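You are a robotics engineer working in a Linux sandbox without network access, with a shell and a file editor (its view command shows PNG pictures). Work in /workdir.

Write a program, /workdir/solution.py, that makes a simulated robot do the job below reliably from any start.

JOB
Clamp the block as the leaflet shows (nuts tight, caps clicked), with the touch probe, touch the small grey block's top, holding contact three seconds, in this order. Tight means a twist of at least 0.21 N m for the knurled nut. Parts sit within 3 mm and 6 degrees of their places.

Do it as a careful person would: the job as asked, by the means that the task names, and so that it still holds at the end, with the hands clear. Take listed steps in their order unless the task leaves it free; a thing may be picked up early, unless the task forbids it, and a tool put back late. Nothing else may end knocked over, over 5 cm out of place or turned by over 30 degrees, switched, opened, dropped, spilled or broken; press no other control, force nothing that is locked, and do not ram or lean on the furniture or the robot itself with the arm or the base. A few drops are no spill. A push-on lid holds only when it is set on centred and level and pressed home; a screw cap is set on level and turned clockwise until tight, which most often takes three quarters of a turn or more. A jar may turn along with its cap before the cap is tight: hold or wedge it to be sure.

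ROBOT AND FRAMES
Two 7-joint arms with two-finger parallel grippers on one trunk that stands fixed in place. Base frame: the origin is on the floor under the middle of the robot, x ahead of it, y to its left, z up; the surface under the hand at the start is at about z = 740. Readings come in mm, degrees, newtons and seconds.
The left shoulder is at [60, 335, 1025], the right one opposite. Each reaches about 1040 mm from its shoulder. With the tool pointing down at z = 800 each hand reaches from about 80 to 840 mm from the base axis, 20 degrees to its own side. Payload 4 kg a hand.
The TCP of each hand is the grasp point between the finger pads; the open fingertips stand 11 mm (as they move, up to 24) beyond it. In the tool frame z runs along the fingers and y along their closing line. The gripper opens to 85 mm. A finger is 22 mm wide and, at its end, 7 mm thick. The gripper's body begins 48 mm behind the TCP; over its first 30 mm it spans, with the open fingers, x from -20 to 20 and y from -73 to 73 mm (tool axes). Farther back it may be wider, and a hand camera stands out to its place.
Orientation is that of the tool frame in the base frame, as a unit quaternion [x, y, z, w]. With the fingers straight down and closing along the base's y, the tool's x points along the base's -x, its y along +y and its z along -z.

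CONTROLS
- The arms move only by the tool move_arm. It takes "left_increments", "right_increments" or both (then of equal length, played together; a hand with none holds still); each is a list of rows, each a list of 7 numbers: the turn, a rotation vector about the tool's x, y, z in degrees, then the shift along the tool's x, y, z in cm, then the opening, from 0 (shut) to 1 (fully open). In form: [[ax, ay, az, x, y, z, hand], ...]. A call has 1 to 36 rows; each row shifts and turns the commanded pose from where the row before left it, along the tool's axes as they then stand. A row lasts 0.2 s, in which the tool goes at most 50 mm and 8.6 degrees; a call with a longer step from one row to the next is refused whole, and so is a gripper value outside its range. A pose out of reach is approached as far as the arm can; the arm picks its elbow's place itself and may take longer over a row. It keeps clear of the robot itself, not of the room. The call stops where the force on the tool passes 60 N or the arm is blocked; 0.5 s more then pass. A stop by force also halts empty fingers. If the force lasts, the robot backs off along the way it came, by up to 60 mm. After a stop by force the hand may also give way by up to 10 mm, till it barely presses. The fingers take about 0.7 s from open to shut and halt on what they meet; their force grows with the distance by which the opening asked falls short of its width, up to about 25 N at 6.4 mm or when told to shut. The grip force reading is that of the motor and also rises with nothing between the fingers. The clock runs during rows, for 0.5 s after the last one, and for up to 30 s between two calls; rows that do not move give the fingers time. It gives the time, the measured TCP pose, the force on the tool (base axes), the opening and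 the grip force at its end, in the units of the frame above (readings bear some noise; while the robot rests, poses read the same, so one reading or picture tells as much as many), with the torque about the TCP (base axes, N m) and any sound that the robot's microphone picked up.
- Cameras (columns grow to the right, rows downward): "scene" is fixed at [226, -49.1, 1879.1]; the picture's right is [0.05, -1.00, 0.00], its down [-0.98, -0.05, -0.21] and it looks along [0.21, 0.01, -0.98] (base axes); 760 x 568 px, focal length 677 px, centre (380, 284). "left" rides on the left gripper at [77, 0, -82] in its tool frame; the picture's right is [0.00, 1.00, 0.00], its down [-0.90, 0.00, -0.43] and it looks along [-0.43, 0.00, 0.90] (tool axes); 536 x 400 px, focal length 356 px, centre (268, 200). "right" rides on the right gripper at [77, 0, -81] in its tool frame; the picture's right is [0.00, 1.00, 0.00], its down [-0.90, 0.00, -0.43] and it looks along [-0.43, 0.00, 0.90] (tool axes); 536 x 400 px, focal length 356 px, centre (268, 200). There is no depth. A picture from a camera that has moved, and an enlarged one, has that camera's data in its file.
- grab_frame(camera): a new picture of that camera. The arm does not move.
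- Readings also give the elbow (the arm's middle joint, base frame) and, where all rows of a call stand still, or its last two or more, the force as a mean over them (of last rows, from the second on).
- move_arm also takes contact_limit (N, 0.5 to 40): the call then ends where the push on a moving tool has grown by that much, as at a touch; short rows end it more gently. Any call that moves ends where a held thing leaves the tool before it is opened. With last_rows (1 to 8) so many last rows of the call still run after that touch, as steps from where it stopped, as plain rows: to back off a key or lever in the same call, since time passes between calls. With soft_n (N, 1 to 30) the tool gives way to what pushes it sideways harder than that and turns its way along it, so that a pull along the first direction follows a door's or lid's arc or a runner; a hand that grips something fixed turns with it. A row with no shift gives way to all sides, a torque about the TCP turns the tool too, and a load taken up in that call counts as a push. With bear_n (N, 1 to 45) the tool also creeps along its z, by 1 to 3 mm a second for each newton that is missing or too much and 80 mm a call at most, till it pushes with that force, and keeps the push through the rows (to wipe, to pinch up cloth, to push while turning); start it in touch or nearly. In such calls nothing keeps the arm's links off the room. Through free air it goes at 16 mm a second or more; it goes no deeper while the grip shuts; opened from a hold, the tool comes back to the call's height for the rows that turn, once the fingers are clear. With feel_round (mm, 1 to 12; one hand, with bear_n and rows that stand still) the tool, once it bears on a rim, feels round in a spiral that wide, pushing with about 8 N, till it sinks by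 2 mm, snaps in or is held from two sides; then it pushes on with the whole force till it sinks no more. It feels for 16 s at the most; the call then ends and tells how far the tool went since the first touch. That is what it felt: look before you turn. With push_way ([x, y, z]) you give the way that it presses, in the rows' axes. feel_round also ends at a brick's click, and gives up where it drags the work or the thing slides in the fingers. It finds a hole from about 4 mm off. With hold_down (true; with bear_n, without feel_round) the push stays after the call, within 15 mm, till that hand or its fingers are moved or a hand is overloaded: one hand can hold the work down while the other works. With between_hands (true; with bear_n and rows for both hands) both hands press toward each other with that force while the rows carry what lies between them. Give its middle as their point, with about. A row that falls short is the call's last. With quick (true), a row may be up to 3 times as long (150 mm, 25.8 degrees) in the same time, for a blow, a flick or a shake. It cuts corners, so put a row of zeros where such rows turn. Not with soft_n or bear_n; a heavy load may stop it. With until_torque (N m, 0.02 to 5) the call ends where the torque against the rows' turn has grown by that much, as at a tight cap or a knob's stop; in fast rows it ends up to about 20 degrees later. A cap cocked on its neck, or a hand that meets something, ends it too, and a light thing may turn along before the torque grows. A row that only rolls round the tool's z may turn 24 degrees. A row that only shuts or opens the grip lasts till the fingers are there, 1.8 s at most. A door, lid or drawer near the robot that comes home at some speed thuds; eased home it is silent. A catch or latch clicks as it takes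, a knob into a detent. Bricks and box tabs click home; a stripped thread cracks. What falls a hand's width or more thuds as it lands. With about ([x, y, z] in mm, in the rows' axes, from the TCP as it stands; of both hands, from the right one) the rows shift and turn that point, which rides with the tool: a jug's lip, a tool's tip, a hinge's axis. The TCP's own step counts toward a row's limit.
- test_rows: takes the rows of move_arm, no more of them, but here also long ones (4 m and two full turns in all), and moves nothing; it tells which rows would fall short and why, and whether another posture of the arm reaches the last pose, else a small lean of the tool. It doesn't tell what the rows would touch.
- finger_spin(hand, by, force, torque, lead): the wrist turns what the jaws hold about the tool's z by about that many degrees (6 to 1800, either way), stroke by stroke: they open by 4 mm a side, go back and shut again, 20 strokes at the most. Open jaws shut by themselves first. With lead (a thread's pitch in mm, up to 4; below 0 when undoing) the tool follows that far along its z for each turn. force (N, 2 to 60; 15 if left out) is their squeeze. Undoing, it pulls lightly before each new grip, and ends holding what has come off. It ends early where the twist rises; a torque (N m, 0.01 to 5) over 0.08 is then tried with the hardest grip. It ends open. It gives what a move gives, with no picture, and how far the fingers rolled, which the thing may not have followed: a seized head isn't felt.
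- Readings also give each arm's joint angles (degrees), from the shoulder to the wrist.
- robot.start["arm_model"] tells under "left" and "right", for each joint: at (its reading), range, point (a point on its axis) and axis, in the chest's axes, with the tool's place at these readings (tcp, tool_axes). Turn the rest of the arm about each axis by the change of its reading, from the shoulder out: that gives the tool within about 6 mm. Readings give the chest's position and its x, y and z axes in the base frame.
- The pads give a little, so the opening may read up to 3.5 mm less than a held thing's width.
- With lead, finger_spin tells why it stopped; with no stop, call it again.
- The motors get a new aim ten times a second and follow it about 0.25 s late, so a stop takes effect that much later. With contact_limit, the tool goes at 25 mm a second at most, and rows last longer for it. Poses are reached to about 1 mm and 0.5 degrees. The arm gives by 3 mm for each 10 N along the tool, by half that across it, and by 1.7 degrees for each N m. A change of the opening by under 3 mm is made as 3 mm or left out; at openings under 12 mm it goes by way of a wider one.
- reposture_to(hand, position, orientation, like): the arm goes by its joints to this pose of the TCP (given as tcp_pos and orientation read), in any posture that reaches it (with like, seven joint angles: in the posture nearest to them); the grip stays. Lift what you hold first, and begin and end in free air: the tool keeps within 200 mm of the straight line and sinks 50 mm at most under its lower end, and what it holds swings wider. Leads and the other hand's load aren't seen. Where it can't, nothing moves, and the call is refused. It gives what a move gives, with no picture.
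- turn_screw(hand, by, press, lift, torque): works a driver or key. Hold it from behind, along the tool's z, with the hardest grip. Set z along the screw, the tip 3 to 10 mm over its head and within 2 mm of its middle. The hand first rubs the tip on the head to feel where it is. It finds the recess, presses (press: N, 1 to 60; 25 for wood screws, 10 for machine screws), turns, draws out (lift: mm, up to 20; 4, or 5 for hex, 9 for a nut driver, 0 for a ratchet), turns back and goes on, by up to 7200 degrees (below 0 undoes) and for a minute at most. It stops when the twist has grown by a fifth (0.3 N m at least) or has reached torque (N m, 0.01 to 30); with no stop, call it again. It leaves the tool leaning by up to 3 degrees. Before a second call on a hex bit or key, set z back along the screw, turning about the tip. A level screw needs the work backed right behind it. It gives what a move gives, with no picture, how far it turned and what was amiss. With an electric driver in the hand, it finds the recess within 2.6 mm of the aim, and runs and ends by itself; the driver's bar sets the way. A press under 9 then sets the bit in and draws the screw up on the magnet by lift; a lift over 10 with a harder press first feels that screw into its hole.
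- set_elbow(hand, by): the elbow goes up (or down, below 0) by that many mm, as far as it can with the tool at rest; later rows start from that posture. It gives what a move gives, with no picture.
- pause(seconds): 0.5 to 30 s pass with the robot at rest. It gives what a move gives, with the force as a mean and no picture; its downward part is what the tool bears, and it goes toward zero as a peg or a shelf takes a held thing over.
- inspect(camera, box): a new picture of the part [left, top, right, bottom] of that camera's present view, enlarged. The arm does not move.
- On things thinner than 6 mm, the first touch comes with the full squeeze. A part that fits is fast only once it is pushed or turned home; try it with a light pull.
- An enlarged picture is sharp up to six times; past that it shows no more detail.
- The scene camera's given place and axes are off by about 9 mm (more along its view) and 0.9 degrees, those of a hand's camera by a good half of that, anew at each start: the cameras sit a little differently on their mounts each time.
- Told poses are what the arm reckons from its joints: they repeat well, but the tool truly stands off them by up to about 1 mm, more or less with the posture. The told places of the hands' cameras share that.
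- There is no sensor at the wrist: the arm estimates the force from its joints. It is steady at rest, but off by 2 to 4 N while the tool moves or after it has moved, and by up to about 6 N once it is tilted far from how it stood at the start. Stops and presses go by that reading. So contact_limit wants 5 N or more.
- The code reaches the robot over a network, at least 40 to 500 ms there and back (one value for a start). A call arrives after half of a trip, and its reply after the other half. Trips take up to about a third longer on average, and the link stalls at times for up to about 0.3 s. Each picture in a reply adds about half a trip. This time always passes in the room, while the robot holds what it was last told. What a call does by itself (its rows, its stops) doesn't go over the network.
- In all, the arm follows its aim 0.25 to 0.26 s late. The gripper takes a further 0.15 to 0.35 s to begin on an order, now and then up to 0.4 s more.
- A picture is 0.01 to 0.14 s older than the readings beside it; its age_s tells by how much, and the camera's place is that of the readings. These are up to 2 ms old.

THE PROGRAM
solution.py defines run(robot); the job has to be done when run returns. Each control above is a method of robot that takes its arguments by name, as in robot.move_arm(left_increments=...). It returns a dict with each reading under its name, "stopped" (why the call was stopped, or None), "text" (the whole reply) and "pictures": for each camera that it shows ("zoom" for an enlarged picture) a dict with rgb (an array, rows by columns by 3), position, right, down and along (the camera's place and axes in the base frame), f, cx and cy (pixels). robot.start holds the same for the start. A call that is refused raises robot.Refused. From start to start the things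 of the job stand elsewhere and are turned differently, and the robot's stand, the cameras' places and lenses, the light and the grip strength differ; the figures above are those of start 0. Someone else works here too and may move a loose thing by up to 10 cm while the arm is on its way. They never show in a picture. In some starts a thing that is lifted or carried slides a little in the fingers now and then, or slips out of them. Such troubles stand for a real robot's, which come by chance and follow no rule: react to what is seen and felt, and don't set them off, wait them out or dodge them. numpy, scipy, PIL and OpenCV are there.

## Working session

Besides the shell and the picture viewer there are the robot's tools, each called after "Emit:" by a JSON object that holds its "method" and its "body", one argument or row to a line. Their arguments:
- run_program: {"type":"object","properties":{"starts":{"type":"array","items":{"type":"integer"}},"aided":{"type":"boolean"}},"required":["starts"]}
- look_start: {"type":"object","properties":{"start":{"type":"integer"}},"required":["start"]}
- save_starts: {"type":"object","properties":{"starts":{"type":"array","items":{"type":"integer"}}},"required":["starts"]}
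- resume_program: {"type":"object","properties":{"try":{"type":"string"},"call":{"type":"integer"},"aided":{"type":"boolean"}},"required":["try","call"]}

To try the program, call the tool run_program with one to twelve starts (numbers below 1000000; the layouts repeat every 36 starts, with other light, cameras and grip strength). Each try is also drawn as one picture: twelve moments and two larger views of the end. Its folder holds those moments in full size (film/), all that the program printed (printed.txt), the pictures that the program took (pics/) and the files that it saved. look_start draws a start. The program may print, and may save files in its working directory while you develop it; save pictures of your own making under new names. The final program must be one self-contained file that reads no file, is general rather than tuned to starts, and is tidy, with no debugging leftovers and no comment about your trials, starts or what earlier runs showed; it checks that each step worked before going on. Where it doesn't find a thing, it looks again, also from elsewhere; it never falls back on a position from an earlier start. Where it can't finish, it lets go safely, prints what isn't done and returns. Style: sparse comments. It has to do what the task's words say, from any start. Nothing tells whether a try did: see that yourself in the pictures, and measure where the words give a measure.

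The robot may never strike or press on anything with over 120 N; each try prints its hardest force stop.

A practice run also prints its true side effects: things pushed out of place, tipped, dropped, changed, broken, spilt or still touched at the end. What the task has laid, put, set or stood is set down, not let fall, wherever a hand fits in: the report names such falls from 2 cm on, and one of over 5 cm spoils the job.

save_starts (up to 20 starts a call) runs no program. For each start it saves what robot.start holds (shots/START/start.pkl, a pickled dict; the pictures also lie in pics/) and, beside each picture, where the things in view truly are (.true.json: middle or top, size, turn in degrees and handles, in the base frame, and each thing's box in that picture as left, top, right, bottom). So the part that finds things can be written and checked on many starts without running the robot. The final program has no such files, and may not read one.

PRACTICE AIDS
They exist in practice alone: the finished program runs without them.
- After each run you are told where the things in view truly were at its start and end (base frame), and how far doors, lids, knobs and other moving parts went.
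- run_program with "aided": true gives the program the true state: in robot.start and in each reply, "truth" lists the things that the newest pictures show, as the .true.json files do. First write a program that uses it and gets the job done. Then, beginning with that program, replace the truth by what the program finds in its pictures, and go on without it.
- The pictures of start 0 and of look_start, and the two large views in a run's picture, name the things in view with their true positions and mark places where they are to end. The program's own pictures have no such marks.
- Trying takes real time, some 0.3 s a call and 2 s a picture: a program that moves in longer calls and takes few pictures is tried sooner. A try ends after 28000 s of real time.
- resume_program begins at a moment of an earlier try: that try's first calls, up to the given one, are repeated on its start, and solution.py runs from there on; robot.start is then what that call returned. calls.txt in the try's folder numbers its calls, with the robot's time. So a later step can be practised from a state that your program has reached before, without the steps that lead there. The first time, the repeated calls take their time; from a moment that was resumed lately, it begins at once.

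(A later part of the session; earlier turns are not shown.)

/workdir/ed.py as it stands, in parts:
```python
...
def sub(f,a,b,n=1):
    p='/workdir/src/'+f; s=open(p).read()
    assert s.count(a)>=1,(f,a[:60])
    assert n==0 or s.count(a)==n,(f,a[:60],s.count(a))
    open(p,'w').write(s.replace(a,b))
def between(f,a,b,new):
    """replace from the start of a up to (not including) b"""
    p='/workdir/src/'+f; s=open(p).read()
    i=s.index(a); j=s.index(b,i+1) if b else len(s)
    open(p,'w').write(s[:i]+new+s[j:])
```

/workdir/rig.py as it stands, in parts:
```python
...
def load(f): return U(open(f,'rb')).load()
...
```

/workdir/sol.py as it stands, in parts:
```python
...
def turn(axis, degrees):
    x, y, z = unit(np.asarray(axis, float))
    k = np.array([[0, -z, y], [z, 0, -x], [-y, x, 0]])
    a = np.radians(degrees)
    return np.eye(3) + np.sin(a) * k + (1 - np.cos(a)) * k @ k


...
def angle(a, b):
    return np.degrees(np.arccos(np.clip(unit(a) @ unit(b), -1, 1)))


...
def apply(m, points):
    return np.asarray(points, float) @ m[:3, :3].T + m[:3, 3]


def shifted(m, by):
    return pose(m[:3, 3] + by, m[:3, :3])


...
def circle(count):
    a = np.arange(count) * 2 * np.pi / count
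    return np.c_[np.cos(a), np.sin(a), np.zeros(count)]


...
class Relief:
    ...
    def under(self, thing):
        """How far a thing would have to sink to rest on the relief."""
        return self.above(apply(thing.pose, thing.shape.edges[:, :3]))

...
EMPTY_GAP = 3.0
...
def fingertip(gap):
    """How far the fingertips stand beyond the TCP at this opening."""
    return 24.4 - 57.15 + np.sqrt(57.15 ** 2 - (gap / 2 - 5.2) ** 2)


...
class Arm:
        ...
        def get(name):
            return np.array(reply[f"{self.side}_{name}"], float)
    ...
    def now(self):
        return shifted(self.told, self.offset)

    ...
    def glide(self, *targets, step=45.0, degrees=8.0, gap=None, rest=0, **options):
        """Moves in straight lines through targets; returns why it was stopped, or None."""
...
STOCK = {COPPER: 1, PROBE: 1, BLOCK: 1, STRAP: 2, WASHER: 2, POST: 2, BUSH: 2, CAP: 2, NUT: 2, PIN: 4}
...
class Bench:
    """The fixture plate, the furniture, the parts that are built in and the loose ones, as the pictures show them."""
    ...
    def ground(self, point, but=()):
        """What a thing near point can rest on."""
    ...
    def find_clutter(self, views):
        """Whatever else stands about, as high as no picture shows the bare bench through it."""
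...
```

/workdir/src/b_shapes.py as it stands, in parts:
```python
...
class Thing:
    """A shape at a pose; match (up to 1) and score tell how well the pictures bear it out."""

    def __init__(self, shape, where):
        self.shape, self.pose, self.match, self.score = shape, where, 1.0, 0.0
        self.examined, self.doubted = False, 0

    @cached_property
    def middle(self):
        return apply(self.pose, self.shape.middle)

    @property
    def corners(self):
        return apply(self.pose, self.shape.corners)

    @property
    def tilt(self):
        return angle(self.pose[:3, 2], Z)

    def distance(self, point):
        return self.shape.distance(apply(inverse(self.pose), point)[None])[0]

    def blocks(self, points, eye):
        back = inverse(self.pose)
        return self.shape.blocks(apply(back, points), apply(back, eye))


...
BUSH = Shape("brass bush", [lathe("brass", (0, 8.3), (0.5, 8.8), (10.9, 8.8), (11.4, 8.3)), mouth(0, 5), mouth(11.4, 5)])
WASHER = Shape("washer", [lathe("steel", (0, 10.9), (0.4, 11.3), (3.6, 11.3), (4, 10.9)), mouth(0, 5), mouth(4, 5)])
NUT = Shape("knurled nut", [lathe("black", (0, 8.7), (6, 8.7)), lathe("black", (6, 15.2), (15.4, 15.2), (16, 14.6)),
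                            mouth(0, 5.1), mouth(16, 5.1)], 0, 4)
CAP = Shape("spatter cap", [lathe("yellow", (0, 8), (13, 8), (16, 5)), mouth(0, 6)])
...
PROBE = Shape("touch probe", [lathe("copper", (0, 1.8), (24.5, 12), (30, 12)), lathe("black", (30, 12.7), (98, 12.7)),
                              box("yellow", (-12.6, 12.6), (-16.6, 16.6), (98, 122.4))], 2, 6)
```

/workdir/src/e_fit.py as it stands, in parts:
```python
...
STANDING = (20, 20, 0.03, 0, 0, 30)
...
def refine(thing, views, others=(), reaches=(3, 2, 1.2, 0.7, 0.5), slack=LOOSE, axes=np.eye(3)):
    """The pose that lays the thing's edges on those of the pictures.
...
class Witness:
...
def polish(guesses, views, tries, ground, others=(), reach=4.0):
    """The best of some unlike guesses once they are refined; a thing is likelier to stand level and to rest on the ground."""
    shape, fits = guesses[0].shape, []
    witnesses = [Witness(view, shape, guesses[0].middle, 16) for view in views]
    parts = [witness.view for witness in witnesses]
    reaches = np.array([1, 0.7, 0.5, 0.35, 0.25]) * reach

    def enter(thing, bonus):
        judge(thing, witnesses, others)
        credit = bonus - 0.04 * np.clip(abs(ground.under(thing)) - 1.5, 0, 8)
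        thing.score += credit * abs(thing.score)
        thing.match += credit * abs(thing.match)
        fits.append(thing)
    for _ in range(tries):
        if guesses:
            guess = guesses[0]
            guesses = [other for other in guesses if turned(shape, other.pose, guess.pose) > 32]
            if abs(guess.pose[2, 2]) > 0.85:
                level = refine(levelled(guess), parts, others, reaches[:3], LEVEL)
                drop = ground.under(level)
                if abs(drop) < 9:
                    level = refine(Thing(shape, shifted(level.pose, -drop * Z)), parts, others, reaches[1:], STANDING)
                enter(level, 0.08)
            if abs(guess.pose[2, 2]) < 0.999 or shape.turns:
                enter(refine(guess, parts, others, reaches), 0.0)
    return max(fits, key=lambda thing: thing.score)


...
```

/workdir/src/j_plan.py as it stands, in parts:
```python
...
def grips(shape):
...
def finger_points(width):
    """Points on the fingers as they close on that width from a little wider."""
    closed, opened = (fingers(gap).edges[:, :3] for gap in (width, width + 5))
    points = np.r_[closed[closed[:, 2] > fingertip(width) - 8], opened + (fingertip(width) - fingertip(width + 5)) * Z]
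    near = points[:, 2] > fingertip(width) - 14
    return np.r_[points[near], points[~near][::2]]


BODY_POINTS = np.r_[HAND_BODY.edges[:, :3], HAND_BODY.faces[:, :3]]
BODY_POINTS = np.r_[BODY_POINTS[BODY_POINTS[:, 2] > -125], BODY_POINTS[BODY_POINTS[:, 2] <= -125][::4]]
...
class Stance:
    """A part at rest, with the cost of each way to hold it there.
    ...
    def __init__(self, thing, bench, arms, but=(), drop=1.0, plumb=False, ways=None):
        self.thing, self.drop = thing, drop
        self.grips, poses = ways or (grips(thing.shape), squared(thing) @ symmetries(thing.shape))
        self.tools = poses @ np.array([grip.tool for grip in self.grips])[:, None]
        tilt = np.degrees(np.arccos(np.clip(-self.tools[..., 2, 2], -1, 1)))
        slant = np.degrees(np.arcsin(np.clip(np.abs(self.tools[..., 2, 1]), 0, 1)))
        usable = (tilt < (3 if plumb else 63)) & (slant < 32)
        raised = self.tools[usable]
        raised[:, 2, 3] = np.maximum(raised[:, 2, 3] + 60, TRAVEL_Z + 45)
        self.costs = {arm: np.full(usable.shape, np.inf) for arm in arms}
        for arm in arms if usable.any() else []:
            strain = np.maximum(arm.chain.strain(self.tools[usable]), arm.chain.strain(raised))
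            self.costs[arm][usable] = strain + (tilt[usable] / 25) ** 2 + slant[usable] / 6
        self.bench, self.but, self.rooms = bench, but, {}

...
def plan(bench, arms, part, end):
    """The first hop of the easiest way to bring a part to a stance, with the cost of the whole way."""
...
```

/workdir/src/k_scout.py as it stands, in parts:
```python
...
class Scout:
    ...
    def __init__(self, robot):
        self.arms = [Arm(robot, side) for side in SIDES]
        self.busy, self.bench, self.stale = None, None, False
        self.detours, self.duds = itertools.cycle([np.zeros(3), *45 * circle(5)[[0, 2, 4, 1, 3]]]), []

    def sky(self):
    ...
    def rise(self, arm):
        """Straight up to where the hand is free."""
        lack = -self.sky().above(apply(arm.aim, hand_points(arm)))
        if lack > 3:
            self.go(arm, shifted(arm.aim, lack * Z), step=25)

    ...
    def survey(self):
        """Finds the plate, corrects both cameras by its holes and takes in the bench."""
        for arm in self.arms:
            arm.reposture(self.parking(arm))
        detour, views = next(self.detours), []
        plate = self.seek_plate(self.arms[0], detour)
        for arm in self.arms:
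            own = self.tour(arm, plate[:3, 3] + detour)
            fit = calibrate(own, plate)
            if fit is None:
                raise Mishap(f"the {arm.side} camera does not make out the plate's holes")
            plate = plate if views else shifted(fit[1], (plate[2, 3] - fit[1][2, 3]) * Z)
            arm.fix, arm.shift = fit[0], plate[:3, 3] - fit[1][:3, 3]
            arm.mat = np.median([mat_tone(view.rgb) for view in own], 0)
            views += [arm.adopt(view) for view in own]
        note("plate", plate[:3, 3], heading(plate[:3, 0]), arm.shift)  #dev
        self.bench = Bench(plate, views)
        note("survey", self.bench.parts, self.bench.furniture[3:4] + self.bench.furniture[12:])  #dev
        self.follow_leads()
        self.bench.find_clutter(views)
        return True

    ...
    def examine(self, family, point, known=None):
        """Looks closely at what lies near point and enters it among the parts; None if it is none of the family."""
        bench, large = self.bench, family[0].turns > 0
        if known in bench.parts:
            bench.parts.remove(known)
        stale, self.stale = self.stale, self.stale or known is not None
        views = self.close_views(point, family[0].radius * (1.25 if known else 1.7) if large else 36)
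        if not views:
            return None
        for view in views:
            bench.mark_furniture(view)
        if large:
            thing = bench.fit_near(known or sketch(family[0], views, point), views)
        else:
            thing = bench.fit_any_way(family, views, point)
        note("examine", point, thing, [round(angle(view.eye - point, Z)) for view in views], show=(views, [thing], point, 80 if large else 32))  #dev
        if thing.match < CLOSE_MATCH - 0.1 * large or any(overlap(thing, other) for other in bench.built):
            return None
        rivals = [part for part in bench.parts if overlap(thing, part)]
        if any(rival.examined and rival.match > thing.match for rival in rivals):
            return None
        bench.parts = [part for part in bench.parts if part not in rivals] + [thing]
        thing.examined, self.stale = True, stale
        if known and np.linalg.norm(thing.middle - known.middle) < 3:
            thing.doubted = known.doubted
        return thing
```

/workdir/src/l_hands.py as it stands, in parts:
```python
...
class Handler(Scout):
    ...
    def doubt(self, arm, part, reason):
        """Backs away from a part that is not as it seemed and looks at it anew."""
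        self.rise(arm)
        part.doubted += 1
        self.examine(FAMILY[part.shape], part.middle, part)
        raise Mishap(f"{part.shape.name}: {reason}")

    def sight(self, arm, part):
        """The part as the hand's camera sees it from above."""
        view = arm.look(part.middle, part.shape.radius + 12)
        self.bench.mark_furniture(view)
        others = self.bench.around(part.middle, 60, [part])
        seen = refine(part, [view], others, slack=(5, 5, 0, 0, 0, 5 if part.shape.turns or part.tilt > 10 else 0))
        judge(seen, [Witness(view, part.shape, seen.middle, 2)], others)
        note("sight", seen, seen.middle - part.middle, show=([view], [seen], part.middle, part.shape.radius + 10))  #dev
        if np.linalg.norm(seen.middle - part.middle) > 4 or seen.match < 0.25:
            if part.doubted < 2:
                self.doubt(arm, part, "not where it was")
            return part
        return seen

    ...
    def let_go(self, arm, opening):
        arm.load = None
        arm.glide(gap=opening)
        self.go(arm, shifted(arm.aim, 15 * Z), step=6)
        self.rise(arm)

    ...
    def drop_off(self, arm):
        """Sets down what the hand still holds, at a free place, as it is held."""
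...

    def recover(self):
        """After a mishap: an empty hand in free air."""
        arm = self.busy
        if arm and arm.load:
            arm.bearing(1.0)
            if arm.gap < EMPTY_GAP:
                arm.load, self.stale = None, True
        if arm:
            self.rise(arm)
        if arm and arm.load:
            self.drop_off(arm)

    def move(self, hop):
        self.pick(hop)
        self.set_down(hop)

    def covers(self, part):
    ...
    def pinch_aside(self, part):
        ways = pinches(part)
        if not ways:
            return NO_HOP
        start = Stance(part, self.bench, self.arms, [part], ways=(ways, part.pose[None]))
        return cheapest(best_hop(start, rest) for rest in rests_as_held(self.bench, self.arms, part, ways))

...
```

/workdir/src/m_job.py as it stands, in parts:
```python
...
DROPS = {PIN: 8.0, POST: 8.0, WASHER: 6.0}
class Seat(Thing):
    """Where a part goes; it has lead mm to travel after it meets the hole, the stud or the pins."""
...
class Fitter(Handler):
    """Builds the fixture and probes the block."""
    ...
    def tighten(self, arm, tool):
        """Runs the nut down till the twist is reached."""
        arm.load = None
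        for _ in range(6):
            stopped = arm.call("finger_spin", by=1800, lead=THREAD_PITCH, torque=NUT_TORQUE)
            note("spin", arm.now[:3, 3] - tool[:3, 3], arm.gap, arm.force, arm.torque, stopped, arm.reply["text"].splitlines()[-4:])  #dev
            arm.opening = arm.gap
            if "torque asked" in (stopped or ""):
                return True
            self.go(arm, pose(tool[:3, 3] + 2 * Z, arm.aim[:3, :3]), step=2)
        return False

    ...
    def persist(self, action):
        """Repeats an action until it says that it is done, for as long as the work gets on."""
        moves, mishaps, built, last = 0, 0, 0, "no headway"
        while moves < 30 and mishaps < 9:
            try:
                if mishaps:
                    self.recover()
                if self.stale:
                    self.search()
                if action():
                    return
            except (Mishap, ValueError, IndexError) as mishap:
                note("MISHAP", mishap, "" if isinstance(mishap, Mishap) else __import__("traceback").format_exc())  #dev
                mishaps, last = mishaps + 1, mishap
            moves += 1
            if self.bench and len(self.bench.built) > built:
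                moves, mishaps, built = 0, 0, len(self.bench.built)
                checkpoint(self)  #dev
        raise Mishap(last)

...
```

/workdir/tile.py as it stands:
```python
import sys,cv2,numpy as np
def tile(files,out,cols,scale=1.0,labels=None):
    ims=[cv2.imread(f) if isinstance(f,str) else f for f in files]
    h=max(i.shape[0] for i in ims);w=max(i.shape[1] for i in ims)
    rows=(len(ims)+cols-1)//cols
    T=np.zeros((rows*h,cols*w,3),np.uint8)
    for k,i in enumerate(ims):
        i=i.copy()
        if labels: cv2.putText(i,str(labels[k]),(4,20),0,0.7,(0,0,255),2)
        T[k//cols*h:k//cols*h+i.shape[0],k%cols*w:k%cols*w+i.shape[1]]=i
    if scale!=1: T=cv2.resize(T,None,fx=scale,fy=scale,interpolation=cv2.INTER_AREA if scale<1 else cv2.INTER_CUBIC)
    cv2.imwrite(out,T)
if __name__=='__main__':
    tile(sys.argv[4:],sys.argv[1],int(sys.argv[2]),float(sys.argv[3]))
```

```bash
cd /workdir; python3 - <<'E'
from ed import *
sub('b_shapes.py','self.examined, self.doubted = False, 0','self.examined, self.failed = False, []')
sub('b_shapes.py','''    """A shape at a pose; match (up to 1) and score tell how well the pictures bear it out."""''','''    """A shape at a pose; match (up to 1) and score tell how well the pictures bear it out.

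    failed lists the closing lines with which a hand did not get hold of it.
    """''')
sub('k_scout.py','thing.doubted = known.doubted','thing.failed = known.failed')
sub('l_hands.py','part.doubted += 1','part.failed.append(arm.now[:3, 1])')
sub('l_hands.py','if part.doubted < 2:','if len(part.failed) < 2:')
sub('j_plan.py','''        self.costs = {arm''','''        again = sum(4.0 * (np.abs(self.tools[usable][:, :3, 1] @ line) > 0.9) for line in thing.failed)
        self.costs = {arm''')
sub('j_plan.py','+ slant[usable] / 6','+ slant[usable] / 6 + again')
sub('k_scout.py','''        self.detours, self.duds = itertools.cycle([np.zeros(3), *45 * circle(5)[[0, 2, 4, 1, 3]]]), []
''','''        self.rounds, self.duds = 0, []

    def detour(self):
        """A shift that makes each round of the bench look from other places."""
        self.rounds += 1
        return 45 * (self.rounds > 1) * turn(Z, 137 * self.rounds) @ X
''')
sub('k_scout.py','next(self.detours)','self.detour()',2)
sub('m_job.py','''                if mishaps:
                    self.recover()
''','''                self.recover()
''')
sub('m_job.py','''        arm.load = None
        for _ in range(6):''','''        for _ in range(6):''')
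sub('m_job.py','            arm.opening = arm.gap\n','            arm.load, arm.opening = None, arm.gap\n')
between('l_hands.py','    def recover','    def move','''    def recover(self):
        """Leaves the hand at work empty and in free air, whatever went before."""
        arm = self.busy
        if arm and arm.load:
            load, arm.load = arm.load, None
            arm.glide(gap=0)
            if arm.gap > EMPTY_GAP:
                arm.load = load
            else:
                self.stale = True
        if arm:
            self.rise(arm)
        if arm and arm.load:
            self.drop_off(arm)

''')
sub('e_fit.py','''                drop = ground.under(level)
                if abs(drop) < 9:
                    level = refine(Thing(shape, shifted(level.pose, -drop * Z)), parts, others, reaches[1:], STANDING)
                enter(level, 0.08)
''','''                drop = ground.under(level)
                if abs(drop) < 9:
                    enter(refine(Thing(shape, shifted(level.pose, -drop * Z)), parts, others, reaches[1:], STANDING), 0.08)
                if abs(drop) > 2:
                    enter(level, 0.04)
''')
E
python3 build.py; cat > t18.py <<'E'
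from rig import *
import data
st=int(sys.argv[1])
V,P_,T=data.load(st); B=Bench(P_,V); B.find_clutter(V)
class Rb: start=pickle.load(open(f'shots/{st}/start.pkl','rb'))
job=Fitter(Rb); job.bench=B
print([len(grips(s)) for s in STOCK],len(BODY_POINTS),len(finger_points(16)))
print([(int(angle(g.tool[:3,2],-Z)),round(g.cost,1)) for g in grips(PROBE)])
B.parts=[p for p in B.parts if not(abs(p.middle[0]-P_[0,3])<95 and abs(p.middle[1]-P_[1,3])<130)]
for p in B.parts[3::4]:
    t=time.time(); h=job.pinch_aside(p); print('pinch %.1fs'%(time.time()-t),h,h.grip and h.grip.width)
for step in job.steps+[[Seat(PROBE,P_,(0,0,68),5)]]:
    for seat in step:
        t=time.time()
        hs=[plan(B,job.arms,p,Stance(seat,B,job.arms,[p],drop=DROPS.get(seat.shape,1.0), plumb=seat.shape in (BUSH, WASHER, NUT, CAP))) for p in B.parts if p.shape is seat.shape]
        if hs:
            h=min(hs,key=lambda h:h.cost); print('%.1fs'%(time.time()-t),h, h.arm and 'tips %.1f'%apply(h.grip.tool,Z*fingertip(h.grip.width))[2])
            if h.arm: B.parts.remove(h.start)
        B.built.append(seat)
E
python3 t18.py 0 2>&1 | cut -c1-260
```

```text
[7, 84, 10, 40, 480, 464, 466, 466, 466, 456] 1833 612
[(135, np.float64(0.8)), (135, 0.0), (119, np.float64(0.2)), (119, np.float64(0.2)), (119, 0.0), (119, 0.0), (119, 0.0), (119, 0.0), (105, np.float64(0.5)), (105, np.float64(0.5)), (105, 0.0), (105, 0.0), (105, 0.0), (105, 0.0), (105, 0.0), (105, 0.0), (90, np
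pinch 0.4s 26.3 right grip 20 c15.0 <clamp [295.1, -300.7, 746.0] t0 h-176 m0.81> (c0.6 yaw0 tilt19 open38 rise0.0) -> <clamp [379.6, -40.2, 745.9] t0 h-176 m1.00> (c0.6 yaw29 tilt19 open38 rise0.0) 27
pinch 0.4s 18.5 left grip 0 c6.3 <post [636.0, 313.9, 753.4] t0 h-100 m0.70> (c2.1 yaw40 tilt0 open26 rise0.0) -> <post [379.6, -40.2, 753.4] t0 h-100 m1.00> (c0.0 yaw-50 tilt0 open30 rise0.0) 19
pinch 0.3s 17.5 left grip 0 c5.3 <pin [439.3, 6.2, 760.5] t0 h3 m0.67> (c2.1 yaw0 tilt0 open23 rise0.0) -> <pin [384.6, -40.2, 760.5] t0 h3 m1.00> (c0.0 yaw-59 tilt0 open27 rise0.0) 16
0.4s 10.0 left grip 0 c0.0 <pin [687.7, 126.2, 760.5] t0 h-135 m0.61> (c0.0 yaw-15 tilt0 open27 rise0.0) -> <pin [579.5, 14.7, 764.0] t0 h0 m1.00> (c0.0 yaw-30 tilt0 open27 rise0.0) tips 20.0
0.3s 10.3 right grip 0 c0.2 <pin [439.3, 6.2, 760.5] t0 h3 m0.67> (c0.0 yaw45 tilt0 open27 rise0.0) -> <pin [579.6, -55.3, 764.0] t0 h0 m1.00> (c0.0 yaw29 tilt0 open27 rise0.0) tips 22.0
0.1s 10.8 left grip 14 c0.0 <pin [336.2, 302.6, 760.5] t0 h6 m0.58> (c0.4 yaw0 tilt15 open27 rise0.0) -> <pin [509.5, 14.6, 764.0] t0 h0 m1.00> (c0.4 yaw-75 tilt14 open27 rise0.0) tips 20.2
0.3s 13.6 left grip 0 c0.6 <bush [416.2, 283.7, 745.8] t0 h-130 m0.82> (c0.9 yaw-14 tilt0 open29 rise0.0) -> <bush [544.5, 49.7, 764.2] t0 h0 m1.00> (c2.0 yaw-30 tilt0 open25 rise0.0) tips 3.1
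0.1s 12.4 right grip 0 c0.0 <plate [484.3, -238.2, 754.9] t0 h89 m0.63> (c1.3 yaw89 tilt0 open63 rise0.0) -> <plate [544.6, -20.3, 761.5] t0 h90 m1.00> (c1.1 yaw90 tilt0 open63 rise0.0) tips 1.0
0.6s 11.3 left grip 0 c0.8 <post [636.0, 313.9, 753.4] t0 h-100 m0.70> (c0.5 yaw45 tilt0 open30 rise0.0) -> <post [544.5, 84.7, 756.9] t0 h0 m1.00> (c0.1 yaw-59 tilt0 open30 rise0.0) tips 18.5
0.3s 12.5 left grip 0 c0.7 <post [393.8, 365.7, 753.4] t0 h-42 m0.76> (c0.9 yaw0 tilt0 open30 rise0.0) -> <post [544.7, -125.3, 756.9] t0 h0 m1.00> (c0.9 yaw-75 tilt0 open30 rise0.0) tips 18.2
0.1s 10.8 left grip 0 c0.0 <clamp [334.8, -107.3, 746.0] t0 h-46 m0.86> (c0.6 yaw-46 tilt0 open33 rise0.0) -> <clamp [544.5, 56.7, 776.4] t0 h-89 m1.00> (c0.2 yaw-89 tilt0 open33 rise0.0) tips 2.0
0.0s 13.3 right grip 14 c1.5 <clamp [295.1, -300.7, 746.0] t0 h-176 m0.81> (c0.8 yaw3 tilt14 open33 rise0.0) -> <clamp [544.7, -97.3, 776.4] t0 h90 m1.00> (c1.0 yaw-89 tilt14 open33 rise0.0) tips 4.4
0.7s 15.4 left grip 0 c0.3 <washer [563.1, 196.9, 767.1] t0 h-89 m0.78> (c2.0 yaw-14 tilt0 open30 rise0.0) -> <washer [544.5, 49.7, 784.3] t0 h0 m1.00> (c3.1 yaw-45 tilt0 open34 rise3.0) tips -2.2
0.3s 15.6 left grip 0 c0.3 <washer [563.5, 150.9, 767.1] t0 h-101 m0.73> (c2.0 yaw-14 tilt0 open30 rise0.0) -> <washer [544.7, -90.3, 784.3] t0 h0 m1.00> (c3.3 yaw-45 tilt0 open34 rise3.0) tips -2.2
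0.2s 10.0 left grip 0 c0.0 <nut [374.4, 42.7, 748.1] t0 h-156 m0.79> (c0.0 yaw-45 tilt0 open42 rise0.0) -> <nut [544.5, 49.7, 794.3] t0 h0 m1.00> (c0.0 yaw-30 tilt0 open42 rise0.0) tips 5.8
0.1s 10.0 right grip 0 c0.0 <nut [688.9, -63.3, 748.1] t0 h-50 m0.77> (c0.0 yaw29 tilt0 open42 rise0.0) -> <nut [544.7, -90.3, 794.3] t0 h0 m1.00> (c0.0 yaw29 tilt0 open42 rise0.0) tips 5.8
0.1s 18.0 right grip 59 c0.0 <probe [733.0, -342.5, 756.2] t87 h106 m0.52> (c1.9 yaw-73 tilt27 open37 rise0.0) -> <probe [544.6, -20.3, 887.7] t0 h0 m1.00> (c6.0 yaw119 tilt59 open37 rise0.0) tips 50.0
```

```bash
cd /workdir && ls && wc -l src/*.py && cat build.py && cat rig.py && cat lg && cat solution.py
```

```text
__pycache__
bak
base.py
build.py
data.py
dev.py
ed.py
final.py
lg
pics
rig.py
runs
shots
sol.py
solution.py
src
start0
t1.py
t10.py
t11.py
t12.py
t13.py
t14.py
t15.py
t16.py
t17.py
t18.py
t19.py
t2.py
t20.py
t3.py
t4.py
t5.py
t6.py
t7.py
t8.py
t9.py
tile.py
v
   102 src/a_geom.py
   181 src/b_shapes.py
   191 src/c_view.py
    52 src/c_zrelief.py
   110 src/d_plate.py
   216 src/e_fit.py
    37 src/g_hand.py
   194 src/h_arm.py
   260 src/i_bench.py
   219 src/j_plan.py
   215 src/k_scout.py
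   191 src/l_hands.py
   279 src/m_job.py
  2247 total
import glob,sys,re
src=''.join(open(f).read() for f in sorted(glob.glob('/workdir/src/*.py')))
open('/workdir/sol.py','w').write(src)
final=''.join(l for l in src.splitlines(True) if not l.rstrip().endswith('#dev'))
open('/workdir/final.py','w').write(final)
"""dev harness: logging, pictures, checkpoints"""
import os; os.environ['OPENBLAS_NUM_THREADS']='1'
import sys,time,pickle,io,traceback
import sol
from sol import *
from dev import draw
from tile import tile
cv2.setNumThreads(1)
np.set_printoptions(precision=2,suppress=True,linewidth=200)
SH={v.name:v for v in vars(sol).values() if isinstance(v,Shape)}
Thing.__repr__=lambda t:'<%s %s t%d h%d m%.2f>'%(t.shape.name.split()[-1],np.round(t.middle,1).tolist(),t.tilt,heading(t.pose[:3,0] if t.shape.turns and t.shape is not PROBE else t.pose[:3,2]),t.match)
def hoprepr(h):
    if h.arm is None: return 'NO_HOP'
    f=lambda o:'(c%.1f yaw%d tilt%d open%.0f rise%.1f)'%(o.cost,heading(o.tool[:3,0]),angle(o.tool[:3,2],-Z),o.opening,o.rise)
    return '%.1f %s grip %d c%.1f %s %s -> %s %s'%(h.cost,h.arm.side,angle(h.grip.tool[:3,2],-Z),h.grip.cost,h.start,f(h.pick),h.end,f(h.place))
Hop.__repr__=hoprepr
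class Spy:
    def __init__(s,robot,n=0): s._r=robot; s.start=robot.start; s.Refused=robot.Refused; s.n=n; s.t=0; s.truth={}
    def __getattr__(s,name):
        def call(**kw):
            s.n+=1; o=getattr(s._r,name)(**kw); s.t=o.get('time',s.t)
            if 'truth' in o: s.truth=o['truth']['things'] if isinstance(o['truth'],dict) else o['truth']
            for l in o['text'].splitlines():
                if 'sound' in l.lower() or 'heard' in l.lower(): note('   >>',l)
            return o
        return call
R=None; T0=time.time(); NP=[0]
def pack(v):
    w=View.__new__(View); w.__dict__.update({k:x for k,x in v.__dict__.items() if k not in('light','contrast','tones')})
    w.free=w.free.astype(np.uint8); w.plain=w.plain.astype(np.float16); return w
def unpack(v):
    v.free=v.free.astype(np.float32); v.plain=v.plain.astype(np.float32); return v
def note(*a,show=None):
    tag=''
    if show:
        views,things,pt,r=show; NP[0]+=1; tag='[n%03d]'%NP[0]; os.makedirs('n',exist_ok=True)
        tile([draw(v,things,crop=None if pt is None else (pt,r,300)) for v in views],'n/%03d.jpg'%NP[0],4)
        dump(([pack(v) for v in views],things,pt,a[0]),'n/%03d.pkl'%NP[0])
    print('%d %.0f/%.0f/%.0f'%(R.n,R.t,time.time()-T0,time.process_time()) if R else '',*a,tag,flush=True)
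sol.note=note
class P(pickle.Pickler):
    def persistent_id(s,o):
        if isinstance(o,Shape) and SH.get(o.name) is o: return o.name
        if isinstance(o,Spy): return 'robot'
class U(pickle.Unpickler):
    def persistent_load(s,k): return R if k=='robot' else SH[k]
def dump(o,f):
    with open(f,'wb') as h: P(h).dump(o)
def load(f): return U(open(f,'rb')).load()
def begin(robot,n=0):
    global R
    R=Spy(robot,n); sys.stdout=open('log.txt','w'); return R
def checkpoint(job,extra=None):
    dump((job,extra),'c%d.pkl'%R.n); note('== checkpoint',R.n)
sol.checkpoint=checkpoint
def restore(robot,run,n):
    begin(robot,n); return load('/workdir/runs/%s/c%d.pkl'%(run,n))
#!/bin/bash
grep -E '^[0-9]+ [0-9]+/|Error|Mishap|NOT' runs/$1/log.txt | grep -v ' time: ' | sed -E 's/stopped in row ([0-9]+) \((left|right) hand\): /STOP\1 /; s/; the commanded pose [a-z ,'"'"']*//; s/the force on the tool changed by as much as was asked/touch/; s/ +/ /g; s/\[ /[/g; s/^([0-9]+) ([0-9]+)\/[0-9]+\/[0-9]+/\1 \2/' | cut -c1-${2:-200}
import sys; sys.path.insert(0,'/workdir')
from rig import *
def run(robot):
    robot=begin(robot)
    try:
        job=Fitter(robot); job.survey(); checkpoint(job)
        for step in steps(job.bench.plate):
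            for seat in step: job.persist(job.fit,seat)
            checkpoint(job)
    except Exception: print(traceback.format_exc())
```

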